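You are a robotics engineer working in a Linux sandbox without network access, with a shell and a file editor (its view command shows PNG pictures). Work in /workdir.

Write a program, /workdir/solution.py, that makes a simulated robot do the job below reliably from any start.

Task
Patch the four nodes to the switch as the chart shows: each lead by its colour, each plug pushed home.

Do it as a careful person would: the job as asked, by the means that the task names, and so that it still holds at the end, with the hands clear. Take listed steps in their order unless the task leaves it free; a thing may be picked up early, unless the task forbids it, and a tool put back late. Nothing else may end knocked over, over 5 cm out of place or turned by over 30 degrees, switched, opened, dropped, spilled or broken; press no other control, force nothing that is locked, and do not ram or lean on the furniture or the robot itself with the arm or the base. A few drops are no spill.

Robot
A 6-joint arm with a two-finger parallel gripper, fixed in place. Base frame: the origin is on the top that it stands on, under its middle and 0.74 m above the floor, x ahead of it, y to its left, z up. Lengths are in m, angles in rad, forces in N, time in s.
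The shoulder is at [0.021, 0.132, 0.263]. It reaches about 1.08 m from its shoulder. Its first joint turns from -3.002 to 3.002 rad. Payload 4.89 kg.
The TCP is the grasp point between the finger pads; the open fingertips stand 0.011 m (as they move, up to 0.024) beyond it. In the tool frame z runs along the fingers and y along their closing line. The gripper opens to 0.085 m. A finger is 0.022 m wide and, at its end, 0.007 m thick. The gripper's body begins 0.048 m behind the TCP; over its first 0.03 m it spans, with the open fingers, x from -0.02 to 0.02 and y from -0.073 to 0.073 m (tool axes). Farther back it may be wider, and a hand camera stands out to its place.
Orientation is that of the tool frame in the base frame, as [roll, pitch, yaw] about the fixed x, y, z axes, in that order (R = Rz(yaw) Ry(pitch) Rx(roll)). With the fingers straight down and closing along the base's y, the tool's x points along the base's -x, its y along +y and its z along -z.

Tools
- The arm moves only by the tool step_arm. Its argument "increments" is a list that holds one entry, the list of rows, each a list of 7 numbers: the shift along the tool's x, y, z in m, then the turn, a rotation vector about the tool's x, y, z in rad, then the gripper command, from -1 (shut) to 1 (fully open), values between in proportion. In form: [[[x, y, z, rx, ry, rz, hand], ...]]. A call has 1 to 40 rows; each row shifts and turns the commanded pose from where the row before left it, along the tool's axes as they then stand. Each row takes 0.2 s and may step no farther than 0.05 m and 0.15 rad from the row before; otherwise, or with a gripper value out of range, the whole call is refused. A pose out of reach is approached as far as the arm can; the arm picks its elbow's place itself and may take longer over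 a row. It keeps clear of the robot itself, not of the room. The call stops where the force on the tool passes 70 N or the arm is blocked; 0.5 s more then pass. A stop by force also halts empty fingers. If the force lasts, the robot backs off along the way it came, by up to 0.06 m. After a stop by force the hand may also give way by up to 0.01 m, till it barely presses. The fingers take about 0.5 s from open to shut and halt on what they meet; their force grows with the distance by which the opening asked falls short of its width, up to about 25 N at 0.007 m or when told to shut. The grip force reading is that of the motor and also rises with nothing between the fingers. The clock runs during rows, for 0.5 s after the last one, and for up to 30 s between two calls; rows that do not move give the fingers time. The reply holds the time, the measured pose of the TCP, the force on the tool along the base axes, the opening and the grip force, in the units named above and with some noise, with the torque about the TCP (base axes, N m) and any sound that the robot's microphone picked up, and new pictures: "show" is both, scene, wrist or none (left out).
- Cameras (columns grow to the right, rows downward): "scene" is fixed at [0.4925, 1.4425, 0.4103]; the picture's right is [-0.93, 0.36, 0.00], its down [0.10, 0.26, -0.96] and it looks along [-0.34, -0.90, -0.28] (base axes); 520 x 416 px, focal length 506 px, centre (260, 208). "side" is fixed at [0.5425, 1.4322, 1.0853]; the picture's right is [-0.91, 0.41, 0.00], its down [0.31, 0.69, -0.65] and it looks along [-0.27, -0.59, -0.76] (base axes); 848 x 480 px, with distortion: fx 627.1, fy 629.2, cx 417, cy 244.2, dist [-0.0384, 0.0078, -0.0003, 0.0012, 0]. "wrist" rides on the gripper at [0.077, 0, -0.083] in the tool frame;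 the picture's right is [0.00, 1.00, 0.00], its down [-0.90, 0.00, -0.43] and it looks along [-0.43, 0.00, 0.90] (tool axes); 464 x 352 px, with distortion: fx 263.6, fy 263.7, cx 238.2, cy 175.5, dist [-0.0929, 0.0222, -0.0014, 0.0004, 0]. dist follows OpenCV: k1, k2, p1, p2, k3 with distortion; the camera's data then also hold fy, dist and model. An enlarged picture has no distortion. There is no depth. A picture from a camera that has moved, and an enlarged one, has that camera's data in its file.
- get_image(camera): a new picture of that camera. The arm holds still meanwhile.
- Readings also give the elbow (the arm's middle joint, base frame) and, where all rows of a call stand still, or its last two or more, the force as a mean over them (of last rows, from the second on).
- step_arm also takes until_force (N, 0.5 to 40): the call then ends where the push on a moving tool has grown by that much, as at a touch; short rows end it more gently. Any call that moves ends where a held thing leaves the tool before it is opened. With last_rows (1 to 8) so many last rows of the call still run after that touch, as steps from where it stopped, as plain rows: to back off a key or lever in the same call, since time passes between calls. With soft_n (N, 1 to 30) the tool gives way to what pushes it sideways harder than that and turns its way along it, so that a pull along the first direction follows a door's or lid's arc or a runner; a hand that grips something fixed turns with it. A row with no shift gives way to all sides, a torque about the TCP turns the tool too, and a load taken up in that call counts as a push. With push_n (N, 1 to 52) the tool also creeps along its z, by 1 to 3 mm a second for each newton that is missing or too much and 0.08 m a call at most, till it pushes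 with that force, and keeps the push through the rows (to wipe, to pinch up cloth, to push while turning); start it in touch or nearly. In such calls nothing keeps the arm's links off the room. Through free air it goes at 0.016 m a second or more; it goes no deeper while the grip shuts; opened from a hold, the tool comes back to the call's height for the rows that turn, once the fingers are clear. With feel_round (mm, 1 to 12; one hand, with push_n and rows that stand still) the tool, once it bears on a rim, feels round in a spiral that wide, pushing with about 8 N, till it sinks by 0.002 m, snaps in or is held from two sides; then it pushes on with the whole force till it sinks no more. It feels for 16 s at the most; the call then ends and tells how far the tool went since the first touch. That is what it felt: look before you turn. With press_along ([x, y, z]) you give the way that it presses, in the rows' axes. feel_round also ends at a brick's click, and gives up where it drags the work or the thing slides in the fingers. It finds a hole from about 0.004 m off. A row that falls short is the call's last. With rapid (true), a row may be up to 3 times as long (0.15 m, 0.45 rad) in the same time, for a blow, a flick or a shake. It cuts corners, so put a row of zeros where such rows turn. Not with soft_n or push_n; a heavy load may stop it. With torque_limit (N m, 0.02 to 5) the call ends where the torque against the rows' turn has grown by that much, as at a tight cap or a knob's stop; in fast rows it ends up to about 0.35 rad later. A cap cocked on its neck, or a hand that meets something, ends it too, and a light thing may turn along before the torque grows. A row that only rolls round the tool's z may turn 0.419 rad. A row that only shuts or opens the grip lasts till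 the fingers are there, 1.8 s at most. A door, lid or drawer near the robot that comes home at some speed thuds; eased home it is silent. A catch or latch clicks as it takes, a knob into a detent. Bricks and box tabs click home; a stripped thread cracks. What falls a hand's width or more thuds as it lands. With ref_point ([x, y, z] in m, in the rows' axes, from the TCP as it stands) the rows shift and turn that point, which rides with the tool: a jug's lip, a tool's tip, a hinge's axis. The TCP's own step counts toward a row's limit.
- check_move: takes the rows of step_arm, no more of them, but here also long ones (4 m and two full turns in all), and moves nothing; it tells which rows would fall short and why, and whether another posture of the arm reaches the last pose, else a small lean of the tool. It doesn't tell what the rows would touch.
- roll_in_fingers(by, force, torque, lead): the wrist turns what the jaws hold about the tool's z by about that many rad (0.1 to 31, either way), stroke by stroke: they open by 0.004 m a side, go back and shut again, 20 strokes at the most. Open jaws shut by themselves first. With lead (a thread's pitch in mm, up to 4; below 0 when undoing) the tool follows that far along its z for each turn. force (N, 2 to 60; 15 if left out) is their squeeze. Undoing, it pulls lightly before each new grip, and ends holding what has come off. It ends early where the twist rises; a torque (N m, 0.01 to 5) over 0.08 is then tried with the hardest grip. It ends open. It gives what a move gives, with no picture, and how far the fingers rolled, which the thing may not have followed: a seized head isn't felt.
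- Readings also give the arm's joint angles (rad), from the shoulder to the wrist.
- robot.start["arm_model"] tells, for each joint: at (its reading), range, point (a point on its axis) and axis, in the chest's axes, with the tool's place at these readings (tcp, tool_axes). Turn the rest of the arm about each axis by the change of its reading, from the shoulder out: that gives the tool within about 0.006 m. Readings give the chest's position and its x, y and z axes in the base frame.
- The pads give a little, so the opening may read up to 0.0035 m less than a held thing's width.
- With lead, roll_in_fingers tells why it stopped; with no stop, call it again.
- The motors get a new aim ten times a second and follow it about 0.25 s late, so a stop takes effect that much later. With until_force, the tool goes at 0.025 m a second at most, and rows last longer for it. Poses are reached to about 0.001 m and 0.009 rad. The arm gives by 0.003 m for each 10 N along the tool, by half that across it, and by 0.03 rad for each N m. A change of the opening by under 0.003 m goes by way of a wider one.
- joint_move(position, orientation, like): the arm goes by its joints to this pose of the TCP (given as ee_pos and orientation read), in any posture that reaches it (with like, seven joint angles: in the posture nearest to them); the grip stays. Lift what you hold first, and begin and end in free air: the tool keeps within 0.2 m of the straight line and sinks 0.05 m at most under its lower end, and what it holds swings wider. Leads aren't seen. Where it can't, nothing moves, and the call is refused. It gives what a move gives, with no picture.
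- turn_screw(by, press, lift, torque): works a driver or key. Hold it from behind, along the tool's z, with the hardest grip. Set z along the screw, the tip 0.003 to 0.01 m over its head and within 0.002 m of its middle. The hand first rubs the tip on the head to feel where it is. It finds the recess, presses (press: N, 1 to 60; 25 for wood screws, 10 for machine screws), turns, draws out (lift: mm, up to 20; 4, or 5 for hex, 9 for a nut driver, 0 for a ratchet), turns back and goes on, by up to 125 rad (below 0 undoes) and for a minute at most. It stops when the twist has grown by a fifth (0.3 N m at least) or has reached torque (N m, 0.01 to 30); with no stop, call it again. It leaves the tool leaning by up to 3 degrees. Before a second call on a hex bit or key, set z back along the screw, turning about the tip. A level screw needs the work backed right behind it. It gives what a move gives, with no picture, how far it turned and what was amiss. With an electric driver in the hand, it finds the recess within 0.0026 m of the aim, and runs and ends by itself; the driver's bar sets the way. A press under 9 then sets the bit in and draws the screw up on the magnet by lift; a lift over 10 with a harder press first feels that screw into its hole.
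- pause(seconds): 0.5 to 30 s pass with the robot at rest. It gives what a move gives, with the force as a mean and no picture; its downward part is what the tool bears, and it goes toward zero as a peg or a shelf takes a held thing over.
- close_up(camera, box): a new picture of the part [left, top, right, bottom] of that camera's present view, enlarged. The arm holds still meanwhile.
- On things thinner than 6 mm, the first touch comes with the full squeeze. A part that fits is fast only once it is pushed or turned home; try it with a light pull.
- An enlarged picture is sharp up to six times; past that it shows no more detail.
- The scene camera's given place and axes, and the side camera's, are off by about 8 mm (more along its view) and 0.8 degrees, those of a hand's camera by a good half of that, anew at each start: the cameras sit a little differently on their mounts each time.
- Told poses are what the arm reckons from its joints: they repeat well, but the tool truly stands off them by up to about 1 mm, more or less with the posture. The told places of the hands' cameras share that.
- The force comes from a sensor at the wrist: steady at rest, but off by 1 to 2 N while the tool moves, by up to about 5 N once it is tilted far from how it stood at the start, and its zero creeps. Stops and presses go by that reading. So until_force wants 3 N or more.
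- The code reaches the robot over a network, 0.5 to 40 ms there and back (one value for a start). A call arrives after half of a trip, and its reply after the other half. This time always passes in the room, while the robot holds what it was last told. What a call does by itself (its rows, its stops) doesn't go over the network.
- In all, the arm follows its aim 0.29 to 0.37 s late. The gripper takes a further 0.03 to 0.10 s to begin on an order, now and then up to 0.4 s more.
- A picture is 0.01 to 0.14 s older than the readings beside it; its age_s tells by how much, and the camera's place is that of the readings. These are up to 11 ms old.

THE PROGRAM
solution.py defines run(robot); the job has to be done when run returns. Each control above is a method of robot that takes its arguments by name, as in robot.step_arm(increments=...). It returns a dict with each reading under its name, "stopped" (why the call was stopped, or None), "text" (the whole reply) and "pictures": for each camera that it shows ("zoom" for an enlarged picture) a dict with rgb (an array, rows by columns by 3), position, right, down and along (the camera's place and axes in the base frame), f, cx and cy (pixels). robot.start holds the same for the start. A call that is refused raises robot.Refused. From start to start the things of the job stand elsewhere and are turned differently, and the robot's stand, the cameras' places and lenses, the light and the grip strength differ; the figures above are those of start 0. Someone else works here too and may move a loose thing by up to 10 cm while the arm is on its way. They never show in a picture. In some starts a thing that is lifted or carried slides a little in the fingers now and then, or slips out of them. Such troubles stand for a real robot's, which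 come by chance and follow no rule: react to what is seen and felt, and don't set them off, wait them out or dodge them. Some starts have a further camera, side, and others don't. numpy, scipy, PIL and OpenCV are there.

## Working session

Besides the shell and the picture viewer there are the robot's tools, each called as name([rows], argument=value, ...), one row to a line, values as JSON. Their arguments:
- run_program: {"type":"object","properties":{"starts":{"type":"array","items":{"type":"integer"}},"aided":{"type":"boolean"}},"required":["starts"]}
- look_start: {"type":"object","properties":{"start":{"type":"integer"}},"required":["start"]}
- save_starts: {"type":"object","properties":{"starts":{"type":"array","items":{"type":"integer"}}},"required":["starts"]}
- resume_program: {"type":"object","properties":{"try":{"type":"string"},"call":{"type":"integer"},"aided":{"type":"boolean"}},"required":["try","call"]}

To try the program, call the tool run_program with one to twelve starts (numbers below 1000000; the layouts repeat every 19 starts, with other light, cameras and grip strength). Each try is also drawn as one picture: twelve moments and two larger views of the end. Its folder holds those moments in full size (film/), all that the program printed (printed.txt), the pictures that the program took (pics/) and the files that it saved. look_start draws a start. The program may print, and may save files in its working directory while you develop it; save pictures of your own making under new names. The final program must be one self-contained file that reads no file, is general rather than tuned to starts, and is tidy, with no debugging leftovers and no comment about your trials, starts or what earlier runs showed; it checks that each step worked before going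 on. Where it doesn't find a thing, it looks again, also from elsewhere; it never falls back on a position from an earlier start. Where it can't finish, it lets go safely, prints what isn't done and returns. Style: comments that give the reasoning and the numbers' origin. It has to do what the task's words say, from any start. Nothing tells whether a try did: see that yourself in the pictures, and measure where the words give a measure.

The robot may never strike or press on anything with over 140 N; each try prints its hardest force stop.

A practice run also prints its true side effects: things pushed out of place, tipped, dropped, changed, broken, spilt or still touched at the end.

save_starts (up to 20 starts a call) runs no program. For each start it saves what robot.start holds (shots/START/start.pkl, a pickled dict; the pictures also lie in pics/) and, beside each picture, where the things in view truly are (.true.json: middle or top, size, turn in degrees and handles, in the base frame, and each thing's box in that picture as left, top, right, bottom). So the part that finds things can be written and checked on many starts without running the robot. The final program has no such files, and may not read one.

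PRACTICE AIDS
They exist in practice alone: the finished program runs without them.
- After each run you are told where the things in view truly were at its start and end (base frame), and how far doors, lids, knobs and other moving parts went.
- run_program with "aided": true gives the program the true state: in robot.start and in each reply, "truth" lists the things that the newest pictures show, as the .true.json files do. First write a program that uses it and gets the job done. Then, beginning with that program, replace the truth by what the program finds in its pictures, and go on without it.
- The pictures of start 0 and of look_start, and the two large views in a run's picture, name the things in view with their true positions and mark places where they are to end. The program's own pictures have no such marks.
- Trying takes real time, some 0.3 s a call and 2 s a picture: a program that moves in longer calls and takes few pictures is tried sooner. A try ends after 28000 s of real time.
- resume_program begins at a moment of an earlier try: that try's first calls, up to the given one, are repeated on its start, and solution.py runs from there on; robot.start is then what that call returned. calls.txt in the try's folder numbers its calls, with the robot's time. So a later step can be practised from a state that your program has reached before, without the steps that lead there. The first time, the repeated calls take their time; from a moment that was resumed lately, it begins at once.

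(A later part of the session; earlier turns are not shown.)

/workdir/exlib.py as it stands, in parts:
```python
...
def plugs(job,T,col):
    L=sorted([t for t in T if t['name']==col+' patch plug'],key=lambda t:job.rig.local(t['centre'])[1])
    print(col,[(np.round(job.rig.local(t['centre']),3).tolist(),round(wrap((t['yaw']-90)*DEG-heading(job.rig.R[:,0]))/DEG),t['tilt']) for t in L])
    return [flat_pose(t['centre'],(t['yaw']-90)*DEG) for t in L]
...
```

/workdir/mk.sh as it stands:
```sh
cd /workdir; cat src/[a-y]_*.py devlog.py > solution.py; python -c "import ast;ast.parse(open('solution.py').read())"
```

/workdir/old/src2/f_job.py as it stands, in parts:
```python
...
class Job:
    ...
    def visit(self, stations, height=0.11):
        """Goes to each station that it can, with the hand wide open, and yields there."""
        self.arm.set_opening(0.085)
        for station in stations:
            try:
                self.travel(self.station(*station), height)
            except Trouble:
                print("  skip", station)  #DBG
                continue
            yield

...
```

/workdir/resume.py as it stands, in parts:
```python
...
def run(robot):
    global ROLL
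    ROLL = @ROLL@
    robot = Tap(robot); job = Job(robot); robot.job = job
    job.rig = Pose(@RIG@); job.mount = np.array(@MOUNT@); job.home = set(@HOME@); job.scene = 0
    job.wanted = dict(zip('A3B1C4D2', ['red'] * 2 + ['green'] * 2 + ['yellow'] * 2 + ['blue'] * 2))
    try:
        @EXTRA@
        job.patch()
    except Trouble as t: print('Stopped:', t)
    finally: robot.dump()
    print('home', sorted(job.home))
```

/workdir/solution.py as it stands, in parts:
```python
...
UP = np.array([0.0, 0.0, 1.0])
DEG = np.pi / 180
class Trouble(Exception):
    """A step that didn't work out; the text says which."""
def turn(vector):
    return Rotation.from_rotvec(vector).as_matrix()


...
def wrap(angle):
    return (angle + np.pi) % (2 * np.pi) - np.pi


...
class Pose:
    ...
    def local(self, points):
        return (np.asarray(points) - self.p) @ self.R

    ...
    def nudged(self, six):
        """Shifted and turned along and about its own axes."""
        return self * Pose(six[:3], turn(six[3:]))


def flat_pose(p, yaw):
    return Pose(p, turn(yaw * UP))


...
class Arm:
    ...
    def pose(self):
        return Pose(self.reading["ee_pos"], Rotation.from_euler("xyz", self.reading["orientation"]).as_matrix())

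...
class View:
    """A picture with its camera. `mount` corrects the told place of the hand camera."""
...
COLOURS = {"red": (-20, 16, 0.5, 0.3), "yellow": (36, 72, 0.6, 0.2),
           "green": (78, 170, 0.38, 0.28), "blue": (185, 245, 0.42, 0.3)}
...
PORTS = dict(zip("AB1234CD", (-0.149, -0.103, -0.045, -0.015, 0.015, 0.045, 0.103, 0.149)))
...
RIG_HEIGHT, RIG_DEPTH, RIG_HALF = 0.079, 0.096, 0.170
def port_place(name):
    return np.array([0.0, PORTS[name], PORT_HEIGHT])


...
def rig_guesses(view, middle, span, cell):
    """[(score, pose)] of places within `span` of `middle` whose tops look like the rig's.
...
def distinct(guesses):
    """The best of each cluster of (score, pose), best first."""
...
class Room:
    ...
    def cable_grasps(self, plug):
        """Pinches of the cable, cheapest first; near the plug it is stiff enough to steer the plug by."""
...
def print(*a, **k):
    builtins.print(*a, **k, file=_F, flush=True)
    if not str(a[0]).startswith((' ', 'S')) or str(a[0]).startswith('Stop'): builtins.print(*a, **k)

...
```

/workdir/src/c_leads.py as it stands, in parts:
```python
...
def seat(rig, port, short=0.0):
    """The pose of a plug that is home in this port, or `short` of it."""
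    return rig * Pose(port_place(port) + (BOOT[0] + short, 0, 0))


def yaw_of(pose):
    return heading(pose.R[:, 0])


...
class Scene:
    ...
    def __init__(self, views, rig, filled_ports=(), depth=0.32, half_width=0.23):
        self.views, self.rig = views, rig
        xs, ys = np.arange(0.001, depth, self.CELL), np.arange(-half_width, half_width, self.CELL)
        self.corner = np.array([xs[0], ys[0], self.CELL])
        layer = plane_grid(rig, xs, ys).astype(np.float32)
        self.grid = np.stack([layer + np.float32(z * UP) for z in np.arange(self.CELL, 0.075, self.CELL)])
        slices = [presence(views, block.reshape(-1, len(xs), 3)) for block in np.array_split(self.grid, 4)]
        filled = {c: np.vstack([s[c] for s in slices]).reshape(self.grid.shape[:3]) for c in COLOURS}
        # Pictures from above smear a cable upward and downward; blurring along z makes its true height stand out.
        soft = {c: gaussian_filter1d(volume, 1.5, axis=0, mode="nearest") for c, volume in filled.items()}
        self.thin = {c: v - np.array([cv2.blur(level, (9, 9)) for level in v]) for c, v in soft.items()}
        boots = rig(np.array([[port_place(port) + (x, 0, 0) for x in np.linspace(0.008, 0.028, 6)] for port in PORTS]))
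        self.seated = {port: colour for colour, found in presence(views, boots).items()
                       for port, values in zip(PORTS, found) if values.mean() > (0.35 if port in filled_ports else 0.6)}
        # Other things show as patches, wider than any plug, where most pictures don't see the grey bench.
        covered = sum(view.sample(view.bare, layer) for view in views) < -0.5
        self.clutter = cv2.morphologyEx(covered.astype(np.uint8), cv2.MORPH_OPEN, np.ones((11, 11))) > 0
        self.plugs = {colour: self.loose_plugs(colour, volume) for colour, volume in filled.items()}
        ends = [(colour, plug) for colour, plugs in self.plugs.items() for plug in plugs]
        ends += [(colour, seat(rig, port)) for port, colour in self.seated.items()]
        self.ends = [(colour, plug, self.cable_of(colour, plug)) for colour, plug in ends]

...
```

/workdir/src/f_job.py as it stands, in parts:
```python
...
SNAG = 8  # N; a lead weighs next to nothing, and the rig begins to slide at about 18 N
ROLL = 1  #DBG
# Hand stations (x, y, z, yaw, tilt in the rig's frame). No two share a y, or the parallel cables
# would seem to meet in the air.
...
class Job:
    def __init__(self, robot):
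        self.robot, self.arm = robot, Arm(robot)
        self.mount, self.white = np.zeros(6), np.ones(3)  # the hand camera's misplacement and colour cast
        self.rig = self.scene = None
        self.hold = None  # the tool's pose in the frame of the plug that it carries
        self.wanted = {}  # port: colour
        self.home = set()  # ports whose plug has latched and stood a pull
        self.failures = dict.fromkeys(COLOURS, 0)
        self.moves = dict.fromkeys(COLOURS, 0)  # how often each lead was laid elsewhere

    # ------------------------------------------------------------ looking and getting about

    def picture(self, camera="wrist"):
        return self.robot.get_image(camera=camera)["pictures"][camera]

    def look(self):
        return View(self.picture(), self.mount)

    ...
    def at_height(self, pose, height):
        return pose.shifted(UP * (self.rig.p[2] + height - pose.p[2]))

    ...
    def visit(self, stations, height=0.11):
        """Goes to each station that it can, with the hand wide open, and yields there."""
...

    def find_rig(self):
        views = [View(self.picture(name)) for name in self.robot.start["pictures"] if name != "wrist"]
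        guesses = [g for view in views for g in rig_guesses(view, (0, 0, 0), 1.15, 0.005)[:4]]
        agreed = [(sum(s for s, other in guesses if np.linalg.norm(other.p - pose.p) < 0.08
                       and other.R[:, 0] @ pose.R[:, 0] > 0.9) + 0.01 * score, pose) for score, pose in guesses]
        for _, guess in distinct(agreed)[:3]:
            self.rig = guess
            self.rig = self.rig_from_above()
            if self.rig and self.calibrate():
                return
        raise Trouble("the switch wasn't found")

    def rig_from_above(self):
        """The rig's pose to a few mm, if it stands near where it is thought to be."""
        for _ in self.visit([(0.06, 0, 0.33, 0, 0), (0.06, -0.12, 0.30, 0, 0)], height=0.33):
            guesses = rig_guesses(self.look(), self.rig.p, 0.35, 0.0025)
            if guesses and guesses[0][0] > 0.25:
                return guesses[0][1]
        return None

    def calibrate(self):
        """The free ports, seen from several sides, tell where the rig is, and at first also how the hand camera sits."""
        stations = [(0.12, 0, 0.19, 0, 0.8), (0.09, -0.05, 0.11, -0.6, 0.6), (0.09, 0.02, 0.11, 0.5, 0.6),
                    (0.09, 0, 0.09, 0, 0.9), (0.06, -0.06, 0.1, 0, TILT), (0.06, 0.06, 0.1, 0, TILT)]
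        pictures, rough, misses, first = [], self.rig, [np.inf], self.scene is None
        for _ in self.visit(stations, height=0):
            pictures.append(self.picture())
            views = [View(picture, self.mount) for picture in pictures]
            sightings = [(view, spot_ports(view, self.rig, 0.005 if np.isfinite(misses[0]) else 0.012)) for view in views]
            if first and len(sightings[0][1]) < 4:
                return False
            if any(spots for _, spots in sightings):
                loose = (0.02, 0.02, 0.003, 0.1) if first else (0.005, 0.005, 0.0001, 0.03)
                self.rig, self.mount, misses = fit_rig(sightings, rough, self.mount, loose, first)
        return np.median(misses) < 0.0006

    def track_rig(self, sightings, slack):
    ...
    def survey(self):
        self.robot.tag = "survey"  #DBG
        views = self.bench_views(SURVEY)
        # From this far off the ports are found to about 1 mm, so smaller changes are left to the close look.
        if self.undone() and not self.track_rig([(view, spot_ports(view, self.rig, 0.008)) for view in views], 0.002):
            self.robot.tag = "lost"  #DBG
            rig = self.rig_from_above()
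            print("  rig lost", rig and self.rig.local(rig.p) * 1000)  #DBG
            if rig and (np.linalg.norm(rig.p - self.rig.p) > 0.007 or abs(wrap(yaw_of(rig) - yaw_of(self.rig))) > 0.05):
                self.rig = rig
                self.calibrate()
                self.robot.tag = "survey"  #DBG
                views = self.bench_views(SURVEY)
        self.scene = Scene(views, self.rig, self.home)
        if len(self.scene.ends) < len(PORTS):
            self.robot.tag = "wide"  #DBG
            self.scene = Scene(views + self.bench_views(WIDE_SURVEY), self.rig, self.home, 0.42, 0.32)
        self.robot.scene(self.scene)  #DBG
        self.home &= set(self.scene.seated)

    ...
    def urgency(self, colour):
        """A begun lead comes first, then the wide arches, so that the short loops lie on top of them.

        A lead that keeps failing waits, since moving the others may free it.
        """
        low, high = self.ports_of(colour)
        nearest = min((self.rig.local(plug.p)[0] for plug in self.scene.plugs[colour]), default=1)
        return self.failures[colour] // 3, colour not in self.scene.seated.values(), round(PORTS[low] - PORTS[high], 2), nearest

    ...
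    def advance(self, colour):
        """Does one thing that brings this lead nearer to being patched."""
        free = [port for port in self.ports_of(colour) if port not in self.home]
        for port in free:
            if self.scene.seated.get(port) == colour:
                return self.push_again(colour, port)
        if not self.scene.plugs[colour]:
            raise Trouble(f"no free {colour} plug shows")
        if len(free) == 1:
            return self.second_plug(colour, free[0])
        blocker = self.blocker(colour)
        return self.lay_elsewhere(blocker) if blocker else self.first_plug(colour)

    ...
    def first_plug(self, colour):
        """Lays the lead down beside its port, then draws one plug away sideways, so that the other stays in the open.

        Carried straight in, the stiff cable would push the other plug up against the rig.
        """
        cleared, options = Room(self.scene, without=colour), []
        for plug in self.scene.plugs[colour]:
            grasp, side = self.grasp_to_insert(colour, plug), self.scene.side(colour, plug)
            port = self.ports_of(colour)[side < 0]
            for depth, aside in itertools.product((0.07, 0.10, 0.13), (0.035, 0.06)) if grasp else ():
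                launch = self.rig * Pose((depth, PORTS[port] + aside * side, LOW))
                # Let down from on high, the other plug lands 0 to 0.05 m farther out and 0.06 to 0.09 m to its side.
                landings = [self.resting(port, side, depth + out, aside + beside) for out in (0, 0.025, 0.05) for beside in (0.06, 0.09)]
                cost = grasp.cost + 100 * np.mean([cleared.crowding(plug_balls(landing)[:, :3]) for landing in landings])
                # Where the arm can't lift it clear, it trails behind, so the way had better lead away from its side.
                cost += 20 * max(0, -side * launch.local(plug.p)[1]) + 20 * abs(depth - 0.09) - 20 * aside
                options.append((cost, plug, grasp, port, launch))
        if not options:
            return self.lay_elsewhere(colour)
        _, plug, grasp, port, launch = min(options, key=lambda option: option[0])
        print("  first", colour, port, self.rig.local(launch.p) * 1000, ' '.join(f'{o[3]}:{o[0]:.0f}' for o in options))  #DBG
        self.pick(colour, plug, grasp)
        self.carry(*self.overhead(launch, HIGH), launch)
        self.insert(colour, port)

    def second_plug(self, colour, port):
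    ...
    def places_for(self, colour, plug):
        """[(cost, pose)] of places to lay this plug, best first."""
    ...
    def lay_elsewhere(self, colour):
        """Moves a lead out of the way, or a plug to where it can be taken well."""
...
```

```bash
cd /workdir; sed -n 260,510p src/f_job.py; cat devlog.py mkres.py sv.py dl.py
```

```text
        self.pick(colour, plug, grasp)
        self.carry(self.at_height(self.held(), LOW))
        self.insert(colour, port)

    def places_for(self, colour, plug):
        """[(cost, pose)] of places to lay this plug, best first."""
        cleared, anchors = Room(self.scene, without=colour), [port for port, c in self.scene.seated.items() if c == colour]
        if anchors:  # within the cable's reach, where it can be taken well; it may spring back by a cm or two
            side = 1 if anchors[0] == self.ports_of(colour)[0] else -1
            places = [self.resting(anchors[0], side, depth, apart) for depth in (0.06, 0.09, 0.12, 0.15) for apart in (0.05, 0.08, 0.11)]
            costs = [100 * cleared.crowding(plug_balls(place)[:, :3]) + 5 * (np.linalg.norm(place.p - plug.p) < 0.025)
                     + (0 if self.reachable(cleared.boot_grasps(place), CLEAN) else 15) for place in places]
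        else:  # beyond the loops of the plugged leads, with room for its U
            side = self.scene.side(colour, plug)
            outline = np.array([(x, y * side, 0) for x in (-0.02, -0.01, 0, 0.01, 0.02, 0.06, 0.1, 0.14) for y in (0, U_WIDTH)])
            places = [self.rig * Pose((x, y - side * U_WIDTH / 2, BOOT[2])) for x in (0.19, 0.215, 0.24) for y in np.linspace(-0.13, 0.13, 27)]
            costs = [100 * cleared.crowding(place(outline)) + 10 * np.linalg.norm(place.p - plug.p) for place in places]
        return sorted(zip(costs, places), key=lambda option: option[0])

    def lay_elsewhere(self, colour):
        """Moves a lead out of the way, or a plug to where it can be taken well."""
        self.moves[colour] += 1
        options = []
        for plug in self.scene.plugs[colour]:
            room, places = Room(self.scene, plug), self.places_for(colour, plug)
            for grasps, extra in ((room.boot_grasps(plug, to_insert=False), 0), (room.cable_grasps(plug), 4)):
                for cost, place in places[:8]:
                    grasp = self.reachable(grasps, place=place)
                    if grasp:
                        options.append((grasp.cost + extra + cost, plug, grasp, place))
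                        break
        if not options:
            raise Trouble(f"the {colour} lead can't be taken anywhere")
        cost, plug, grasp, place = min(options, key=lambda option: option[0])
        print("  lay", colour, self.rig.local(place.p) * 1000, round(cost, 1), grasp.by_cable)  #DBG
        self.pick(colour, plug, grasp)
        if grasp.by_cable:  # the plug may lie under something, so it is drawn out before it is lifted
            self.carry(self.held().nudged([0.025, 0, 0.004, 0, 0, 0]))
        self.carry(*self.overhead(place, self.carrying_height(colour)), self.at_height(place, 0.04))
        self.let_go()

    def roll_over(self, colour, plug):
        """Lets a plug that lay on its side down at 55 degrees; from 41 on it tips onto its flat.

        The hand's knuckles then need 25 mm under the fingertips.
        """
        for _, place in self.places_for(colour, plug):
            rolled = self.at_height(place, 0.028).nudged([0, 0, 0, ROLL * 55 * DEG, 0, 0])
            ways = [self.at_height(self.held(), 0.1), self.at_height(rolled, 0.12), rolled]
            clear = gaps(rolled * self.hold, 0.02, Room(self.scene).things)[0] > 0.005
            if clear and self.arm.route([way * self.hold for way in ways], either_way=False):
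                print("  roll", self.rig.local(place.p) * 1000)  #DBG
                self.carry(*self.overhead(rolled, self.carrying_height(colour)), rolled)
                self.arm.open_to(0.03)
                self.arm.shift(0.08 * UP, step=0.02)
                return

    # ------------------------------------------------------------ handling a plug

    def held(self):
        return self.arm.aim * self.hold.inverse()

    def carrying_height(self, colour):
        return LOW if colour in self.scene.seated.values() else HIGH

    def pick(self, colour, plug, grasp):
        """Checks from close by that the plug is still there, takes it, and checks the grip by its width."""
        arm, tool = self.arm, grasp.tool
        arm.set_opening(grasp.opening)
        self.travel(drawn_back(tool, CLEAR))
        if not arm.move(drawn_back(tool, 0.05), step=0.015, until_force=SNAG):
            raise Trouble(f"something is in the way over the {colour} plug")
        self.robot.tag = "above"  #DBG
        if not grasp.by_cable:
            view = LeadView(self.enlarged(self.look(), plug(corners((-0.03, -0.02, 0), (0.035, 0.02, 0)))), self.mount, self.white)
            lying = plug.p[2] < self.rig.p[2] + BOOT[2] + 0.001  # one picture gives no height, but the bench does
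            seen, misfit = fit_plug([view], colour, plug, (0.003, 0.003, 0 if lying else 0.001, 0, 0.08, 0.1))
            print("  above", plug.local(seen.p) * 1000, round(wrap(yaw_of(seen) - yaw_of(plug)) / DEG), round(pitch_of(seen) / DEG), round(misfit, 3), lying, end="")  #DBG
            if misfit > 0.45 or np.linalg.norm(seen.p - plug.p) > 0.007:
                raise Trouble(f"the {colour} plug isn't where it was")
            if misfit < 0.15:
                tool = seen * plug.inverse() * tool
                tool = tool.shifted(UP * max(0, self.rig.p[2] + 0.0008 - lowest(tool)))
        arm.move(drawn_back(tool, 0.04), step=0.01)
        play = (arm.aim.p - arm.pose.p) * [1, 1, 0]
        if not arm.move(tool.shifted(play), step=0.01, until_force=5) and arm.pose.p[2] > tool.p[2] + 0.002:
            raise Trouble(f"the fingers met something beside the {colour} plug")
        arm.open_to(0)
        print("  cost", round(grasp.cost, 1), "grip", arm.opening, arm.force)  #DBG
        self.hold = grasp.hold.shifted(grasp.hold.R @ tool.local(arm.pose.p) * [1, 0, 1])
        # The hand reads about 0.0146 across a boot's width, 0.0125 across its height and 0.003 on a cable.
        if not grasp.by_cable and 0.0115 < arm.opening < 0.0135:
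            self.roll_over(colour, plug)
            raise Trouble(f"the {colour} plug lay on its side")
        if not (0.0015 < arm.opening < 0.0055 if grasp.by_cable else 0.0135 <= arm.opening < 0.016):
            raise Trouble(f"the fingers didn't close on the {colour} lead as they should")

    def overhead(self, place, height):
        """Plug poses straight up from here and over `place`, each at this height or as near it as the arm reaches."""
        ways = []
        for pose in (self.held(), place):
            lifts = (self.at_height(pose, level) for level in np.arange(height, 0.04, -0.025))
            ways.append(next((lift for lift in lifts if self.arm.route([way * self.hold for way in ways + [lift]], either_way=False)), pose))
        print("  heights", [int(way.p[2] * 1000) for way in ways], end="")  #DBG
        return ways

    def carry(self, *ways):
        """Takes the held plug through these poses."""
        arrived = self.arm.move(*[pose * self.hold for pose in ways], step=0.02, either_way=False, until_force=SNAG)
        if self.arm.opening < 0.0015:
            raise Trouble("the lead slipped out of the fingers")
        if not arrived:
            raise Trouble("the lead was stopped on its way")

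    def line_up(self, colour, port, touched):
        """Looks at the port and at the plug in the fingers, which may have slid.

        The picture is ten times less sure along its line of sight than across it, unless the nose
        has `touched` the rig and so told how far it stands out.
        """
        self.carry(seat(self.rig, port, NOSE + 0.02))
        self.robot.tag = "hover" + port  #DBG
        view, plug = self.look(), self.arm.pose * self.hold.inverse()
        close = LeadView(self.enlarged(view, np.vstack([plug(CONE_SHAPE), self.rig(port_place(port) - 0.009 * UP)]), 20),
                         self.mount, self.white, slack=8)
        self.track_rig([(view, spot_ports(view, self.rig, 0.008)), (close, spot_ports(close, self.rig, 0.004, 0.0095))], 0)
        # The pads mirror the plug's colour, and the boot's top mirrors the hand.
        for low, high in (((-0.016, 0.0052, -0.006), (0.013, 0.012, 0.006)), ((-0.016, -0.012, -0.006), (0.013, -0.0052, 0.006)),
                          ((-0.0075, -0.012, 0.006), (0.009, 0.012, 0.006))):
            close.mask_out(plug(corners(low, high)))
        seen, misfit = fit_plug([close], colour, plug, (0.0003 if touched else 0.005, 0.001, 0.005, 0, 0.2, 0))
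        shift, pitch = plug.local(seen.p), pitch_of(plug) - pitch_of(seen)
        sight = plug.local(close.camera.p) / np.linalg.norm(plug.local(close.camera.p))
        along = (shift @ sight) * sight * (not touched)
        print("  hover", port, shift * 1000, round(-pitch / DEG, 1), round(misfit, 3), "across %.1f" % (1000 * np.linalg.norm((shift - along)[::2])))  #DBG
        if misfit > 0.08:
            return
        if np.linalg.norm((shift - along)[::2]) < 0.001 and abs(pitch) < 6 * DEG:
            self.hold = self.hold.shifted(-shift * [0, 1, 0])  # only the jaws' own lopsidedness
        else:
            self.hold = plug.nudged([*(shift - along / 2), 0, pitch, 0]).inverse() * self.arm.pose

    def insert(self, colour, port):
        self.carry(seat(self.rig, port, 0.055).shifted((LOW - PORT_HEIGHT) * UP))
        for attempt in range(3):
            self.line_up(colour, port, touched=attempt > 0)
            if gaps(seat(self.rig, port) * self.hold, 0.02, rig_balls(self.rig))[0] < 0:
                raise Trouble(f"the {colour} plug sits too badly in the fingers to be pushed home")
            mouth = seat(self.rig, port, NOSE + 0.004)
            self.carry(mouth)
            self.arm.settle_at(mouth * self.hold)
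            if self.push_home(port):
                return
        raise Trouble(f"the {colour} plug doesn't go into port {port}")

    def push_home(self, port):
        """Pushes in small steps till the latch snaps, tries it with a pull and lets go. False if it isn't fast.

        As measured: the nose slides in under 5 N, the latch begins to bear 6 mm from home and snaps at 10 to 13 N.
        """
        arm, out = self.arm, self.rig.R[:, 0]
        unloaded = arm.force

        def state():
            return (arm.force - unloaded) @ out, (arm.pose.p - (seat(self.rig, port) * self.hold).p) @ out

        push, felt, snapped = 0.0, False, False
        log = []  #DBG
        for _ in range(18):
            # The arm gives 0.4 mm per N, so a step of 1.5 mm adds under 4 N.
            arm.shift(-out * (0.003 if push < 3.5 else 0.0015), step=0.003, rest=2)
            (push, to_go), snapped = state(), "snap" in arm.reading["text"]
            log.append(f"{to_go * 1000:.0f}/{push:.0f}")  #DBG
            on_rim = push > 6.5 and to_go > NOSE - 0.003
            if snapped or push > 17 or to_go < -0.005 or (on_rim and felt):
                break
            if on_rim:
                self.hold, felt = self.hold.shifted([to_go - NOSE, 0, 0]), True
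                arm.send([], rest=2, push_n=7, feel_round=4, press_along=(-out @ arm.aim.R).tolist())
                log.append("feel")  #DBG
        print("  push", *log, snapped, self.rig.R.T @ (arm.pose.p - (seat(self.rig, port) * self.hold).p) * 1000, end="")  #DBG
        deepest = to_go
        for _ in range(10):  # a loose plug slides out under 4 N
            arm.shift(out * (0.001 + 0.0004 * max(push - 1, 0)), rest=2)
            push, to_go = state()
            if push < -4.5 or to_go > deepest + 0.004:
                break
        print(" pull", round(push, 1), round((to_go - deepest) * 1000, 1))  #DBG
        if push > -4.5 or to_go > deepest + (0.003 if snapped else 0.0012):
            return False
        arm.shift(-out * 0.0015)
        self.home.add(port)
        self.release(0.020)
        return True

    def push_again(self, colour, port):
        """Takes a plug that sits in its port but isn't known to be fast, and pushes it home."""
        plug, hold = seat(self.rig, port, 0.003), hold_on(0.003, TILT)
        self.pick(colour, plug, Grasp(0, plug * hold, 0.021, hold))
        if not self.push_home(port):
            self.insert(colour, port)

    def release(self, opening):
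        self.arm.open_to(opening)
        self.arm.shift(-0.07 * self.arm.aim.R[:, 2], step=0.02)

    def let_go(self):
        """Sets down what the fingers hold, clear of the rig, and lifts the hand away."""
        arm = self.arm
        if arm.grip == -1 and arm.opening > 0.0015 and lowest(arm.pose) > self.rig.p[2] + 0.006:
            arm.shift(self.rig.R[:, 0] * max(0, 0.07 - self.rig.local(arm.pose.p)[0]), until_force=SNAG)
            arm.shift(UP * (self.rig.p[2] + 0.002 - lowest(arm.pose)), until_force=4)
        if lowest(arm.pose) < self.rig.p[2] + LOW:
            self.release(arm.opening + 0.007 if arm.grip == -1 else arm.opening)

    def patch(self):
        """Looks anew before each step, since a lead that is moved drags on the others."""
        for _ in range(45):
            self.survey()
            if not self.undone():
                return
            colour = min(self.undone(), key=self.urgency)
            try:
                self.advance(colour)
            except Trouble as trouble:
                print(f"{trouble}; looking again")
                self.failures[colour] += 1
                self.let_go()
                self.robot.trouble()  #DBG


def run(robot):
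    robot = Tap(robot)  #DBG
    job = Job(robot)
    robot.job = job  #DBG
    try:
        job.find_rig()
        job.read_chart()
        job.patch()
    except (Trouble, robot.Refused) as trouble:
        print(f"Stopped: {trouble}")
    finally:  #DBG
        robot.dump()  #DBG
    missing = [port for port in PORTS if port not in job.home]
    print("Not patched: " + ", ".join(missing) if missing else "All four leads are patched and latched.")


# ---- development only: keeps every picture with the true state
import pickle, time
np.set_printoptions(precision=1, suppress=True, linewidth=200)
LOG = []
import builtins
_F = open('details.txt', 'w')
def print(*a, **k):
    builtins.print(*a, **k, file=_F, flush=True)
    if not str(a[0]).startswith((' ', 'S')) or str(a[0]).startswith('Stop'): builtins.print(*a, **k)

class Tap:
    def __init__(self, robot):
        self._r = robot; self.start = robot.start; self.Refused = robot.Refused; self.tag = ''; self.job = None; self.truth = {}; self.n = 0; self.k = 0; self.troubles = 0
        self.seen = {}
    def __getattr__(self, name):
        f = getattr(self._r, name)
        def call(**k):
            r = f(**k); self.n += 1
            if r.get('stopped'): print('   [%d stop: %s]' % (self.n, r['stopped'][:70]))
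            elif 'out of reach' in r.get('text', ''): print('   [%d %s]' % (self.n, r['text'][:260].replace('\n', ' ')))
            for cam, p in r.get('pictures', {}).items():
                q = dict(p); q['rgb'] = cv2.imencode('.png', p['rgb'])[1]
                j = self.job
                LOG.append(dict(tag=self.tag, cam=cam, n=self.n, k=self.k, pic=q, truth=r.get('truth'), rig=j.rig and (j.rig.p, j.rig.R), mount=j.mount.copy(),
                                tool=(j.arm.pose.p, j.arm.pose.R), opening=j.arm.opening, home=set(j.home), hold=j.hold and (j.hold.p, j.hold.R), white=j.white))
            return r
        return call
    def scene(self, sc):
        t = ' '.join('%s(%.0f,%.0f,%.0f,%.0f°)' % (c[0], *sc.rig.local(p.p) * 1000, wrap(yaw_of(p) - yaw_of(sc.rig)) / DEG) for c, P in sc.plugs.items() for p in P)
        print('S%d #%d' % (self.k, self.n), ''.join(sc.seated), t); self.k += 1
    def trouble(self):
        self.troubles += 1
        if self.troubles >= 7: raise Trouble('too many troubles (dev)')
    def dump(self):
        pickle.dump(LOG, open('log.pkl', 'wb'))
import sys,pickle,glob,os
run,n=sys.argv[1],int(sys.argv[2]); L=pickle.load(open(glob.glob(f'/workdir/runs/{run}*/log.pkl')[0],'rb'))
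e=[e for e in L if e['n']<=n][-1]
s=open('/workdir/resume.py').read().replace('@RIG@',f"{e['rig'][0].tolist()}, {e['rig'][1].tolist()}").replace('@MOUNT@',str(e['mount'].tolist())).replace('@HOME@',repr(sorted(e['home'])))
s=s.replace('@ROLL@',os.environ.get('ROLL','1')).replace('@EXTRA@',os.environ.get('EXTRA','pass'))
os.system('sh /workdir/mk.sh'); open('/workdir/solution.py','a').write(s)
"""sv.py run k[:i] ... : survey pictures"""
from t4 import *
import sys
L=load(sys.argv[1]); ims=[];lab=[]
for a in sys.argv[2:]:
    if a[0]=='#': E=[e for e in L if e['n']>=int(a[1:])][:1]
    else:
        k,_,i=a.partition(':'); E=[e for e in L if e['k']==int(k) and e['tag'] in('survey','wide')]
        E=[E[int(c)] for c in (i or '1')]
    ims+=[bgr(e) for e in E]; lab+=[a+' '+e['tag'] for e in E]
mont(ims,'v/m.png',min(len(ims),3),620 if len(ims)<4 else 520,lab)
from lib import *
def load(run):
    L=pickle.load(open(glob.glob(f'/workdir/runs/{run}*/log.pkl')[0],'rb'))
    for e in L:
        e['pic']['rgb']=cv2.imdecode(e['pic']['rgb'],1)
        e['view']=View(e['pic'],e['mount'] if e['cam'] in('wrist','zoom') else np.zeros(6))
        e['rig']=e['rig'] and Pose(*e['rig']); e['tool']=Pose(*e['tool'])
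    return L
def bgr(e): return np.ascontiguousarray(e['pic']['rgb'][:,:,::-1])
```

```bash
cd /workdir; cp -r src old/src3; python - <<'E'
import re
p='src/f_job.py'; s=open(p).read()
def rep(a,b,cnt=1):
    global s
    assert s.count(a)==cnt,(a,s.count(a))
    s=s.replace(a,b)
rep("ROLL = 1  #DBG\n","")
rep('''            except Trouble as t:
                print("  skip", x, y, z, t)  #DBG
''','''            except Trouble:
                print("  skip", x, y, z)  #DBG
''')
rep('''    def find_rig(self):
        views = [View(self.picture(name)) for name in self.robot.start["pictures"] if name != "wrist"]
        guesses = [g for view in views for g in rig_guesses(view, (0, 0, 0), 1.15, 0.005)[:4]]
        agreed = [(sum(s for s, other in guesses if np.linalg.norm(other.p - pose.p) < 0.08
                       and other.R[:, 0] @ pose.R[:, 0] > 0.9) + 0.01 * score, pose) for score, pose in guesses]
        for _, guess in distinct(agreed)[:3]:
            self.rig = guess
            self.rig = self.rig_from_above()
            if self.rig and self.calibrate():
                return
        raise Trouble("the switch wasn't found")

    def rig_from_above(self):
        """The rig's pose to a few mm, if it stands near where it is thought to be."""
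        for _ in self.visit([(0.06, 0, 0.33, 0, 0), (0.06, -0.12, 0.30, 0, 0)], height=0.33):
            guesses = rig_guesses(self.look(), self.rig.p, 0.35, 0.0025)
            if guesses and guesses[0][0] > 0.25:
                return guesses[0][1]
        return None
''','''    def rig_candidates(self):
        """Where the rig may be: as the fixed cameras see it, and then as the hand's does on a sweep over the bench."""
        views = [View(self.picture(name)) for name in self.robot.start["pictures"] if name != "wrist"]
        guesses = [g for view in views for g in rig_guesses(view, (0, 0, 0), 1.15, 0.005)[:4]]
        agreed = [(sum(s for s, other in guesses if np.linalg.norm(other.p - pose.p) < 0.08
                       and other.R[:, 0] @ pose.R[:, 0] > 0.9) + 0.01 * score, pose) for score, pose in guesses]
        yield from (pose for _, pose in distinct(agreed)[:3])
        for bearing in (0, 0.6, -0.6, 1.2, -1.2):
            self.rig = flat_pose(turn(bearing * UP) @ (0.65, 0, 0), bearing + np.pi)
            for _ in self.visit([(0.05, 0, 0.45, 0, 0)], height=0.35):
                yield from (pose for score, pose in rig_guesses(self.look(), self.rig.p, 0.55, 0.004)[:1] if score > 0.15)

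    def find_rig(self):
        for self.rig in self.rig_candidates():
            seen = self.rig_from_above()
            if seen and self.calibrate(seen):
                return
        raise Trouble("the switch wasn't found")

    def rig_from_above(self):
        """The rig's pose to a few mm, if it stands near where it is thought to be."""
        for _ in self.visit([(0.06, 0, 0.33, 0, 0), (0.06, -0.12, 0.30, 0, 0)], height=0.33):
            guesses = rig_guesses(self.look(), self.rig.p, 0.35, 0.0025)
            if guesses and guesses[0][0] > 0.25:
                return guesses[0][1]
        return None
''')
rep('''    def calibrate(self):
        """The free ports, seen from several sides, tell where the rig is, and at first also how the hand camera sits."""
''','''    def calibrate(self, rough):
        """The free ports, seen from several sides, tell where the rig is, and at first also how the hand camera sits.

        If they don't show near `rough` or don't agree, nothing is changed and the answer is False.
        """
''')
rep('''        pictures, rough, misses, first = [], self.rig, [np.inf], self.scene is None
''','''        before, self.rig = (self.rig, self.mount), rough
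        pictures, misses, first = [], [np.inf], self.scene is None
''')
rep('''            if first and len(sightings[0][1]) < 4:
                return False
''','''            if first and len(sightings[0][1]) < 4:
                break
''')
rep('''        return np.median(misses) < 0.0006
''','''        agreed = np.median(misses) < 0.0006
        if not agreed:
            self.rig, self.mount = before
        return agreed
''')
rep('''            if rig and (np.linalg.norm(rig.p - self.rig.p) > 0.007 or abs(wrap(yaw_of(rig) - yaw_of(self.rig))) > 0.05):
                self.rig = rig
                self.calibrate()
''','''            moved = rig and (np.linalg.norm(rig.p - self.rig.p) > 0.007 or abs(wrap(yaw_of(rig) - yaw_of(self.rig))) > 0.05)
            if moved and self.calibrate(rig):
''')
rep('''        return self.failures[colour] // 3, colour''','''        return self.failures[colour] // 4, colour''')
rep('''        if len(free) == 1:
            return self.second_plug(colour, free[0])
''','''        if self.failures[colour] % 4 == 2:  # a third try in the same way would fail in the same way
            self.failures[colour] += 1
            return self.lay_elsewhere(colour, pinch_cost=-10)
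        if len(free) == 1:
            return self.second_plug(colour, free[0])
''')
rep("def lay_elsewhere(self, colour):","def lay_elsewhere(self, colour, pinch_cost=4):")
rep("(room.cable_grasps(plug), 4)","(room.cable_grasps(plug), pinch_cost)")
rep('''                cost += 20 * max(0, -side * launch.local(plug.p)[1]) + 20 * abs(depth - 0.09) - 20 * aside
''','''                cost += 20 * max(0, -side * launch.local(plug.p)[1]) + 20 * abs(depth - 0.09) - 20 * aside
                cost += 60 * max(0, abs(self.rig.local(landings[-1].p)[1]) - RIG_HALF)  # the bench may end beside the rig
''')
rep('''        """Lets a plug that lay on its side down at 55 degrees; from 41 on it tips onto its flat.

        The hand's knuckles then need 25 mm under the fingertips.
        """
        for _, place in self.places_for(colour, plug):
            rolled = self.at_height(place, 0.028).nudged([0, 0, 0, ROLL * 55 * DEG, 0, 0])
''','''        """Lets a plug that lay on its side or edge down at 55 degrees; from 41 on it tips onto its flat.

        The hand's knuckles then need 25 mm under the fingertips. If one way round didn't help, the other is tried.
        """
        self.rolls[colour] += 1
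        first = 1 if self.rolls[colour] % 2 else -1
        for way_round, (_, place) in itertools.product((first, -first), self.places_for(colour, plug)):
            rolled = self.at_height(place, 0.028).nudged([0, 0, 0, way_round * 55 * DEG, 0, 0])
''')
rep('''        self.moves = dict.fromkeys(COLOURS, 0)  # how often each lead was laid elsewhere
''','''        self.moves = dict.fromkeys(COLOURS, 0)  # how often each lead was laid elsewhere
        self.rolls = dict.fromkeys(COLOURS, 0)  # and how often it was rolled over
''')
rep('''        # The hand reads about 0.0146 across a boot's width, 0.0125 across its height and 0.003 on a cable.
        if not grasp.by_cable and 0.0115 < arm.opening < 0.0135:
''','''        # The hand reads about 0.0146 across a boot's width, 0.0125 across its height, 0.019 from edge
        # to edge and 0.003 on a cable.
        if not grasp.by_cable and (0.0115 < arm.opening < 0.0135 or 0.0182 < arm.opening < 0.0202):
''')
rep('''self.rig(port_place(port) - 0.009 * UP)]), 20),''','''self.rig(port_place(port) + 0.012 * UP)]), 16),''')
open(p,'w').write(s)
p='src/c_leads.py'; s=open(p).read()
rep('''        ends = [(colour, plug) for colour, plugs in self.plugs.items() for plug in plugs]
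''','''        for (colour, plugs), port in itertools.product(self.plugs.items(), PORTS):  # some may stick half way in a port
            loose = [plug for plug in plugs if np.linalg.norm(plug.p - seat(rig, port, 0.005).p) > 0.01]
            if len(loose) < len(plugs):
                self.seated[port], plugs[:] = colour, loose
        ends = [(colour, plug) for colour, plugs in self.plugs.items() for plug in plugs]
''')
open(p,'w').write(s)
E
cat > build.sh <<'E'
cd /workdir; cat src/[a-y]_*.py | grep -v '#DBG' > solution.py; python -c "import ast;ast.parse(open('solution.py').read())"; python -m pyflakes solution.py 2>/dev/null; wc -l solution.py
E
sh build.sh; sh mk.sh; cat resume.py; ls runs; python sv.py 2>&1 | tail -1
```

```text
1406 solution.py


# ---- development only: picks up the state of a logged run
def run(robot):
    global ROLL
    ROLL = @ROLL@
    robot = Tap(robot); job = Job(robot); robot.job = job
    job.rig = Pose(@RIG@); job.mount = np.array(@MOUNT@); job.home = set(@HOME@); job.scene = 0
    job.wanted = dict(zip('A3B1C4D2', ['red'] * 2 + ['green'] * 2 + ['yellow'] * 2 + ['blue'] * 2))
    try:
        @EXTRA@
        job.patch()
    except Trouble as t: print('Stopped:', t)
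    finally: robot.dump()
    print('home', sorted(job.home))
002_start18
003_start7
004_start7
005_start7
006_start7
007_start7
008_start7
009_start7
010_start20
010_start21
010_start24
011_start22
012_start29
012_start30
012_start31
012_start32
012_start34
012_start37
012_start38
013_start20
014_start21
014_start24
015_start21
015_start24
016_start30
017_start30
IndexError: list index out of range
```

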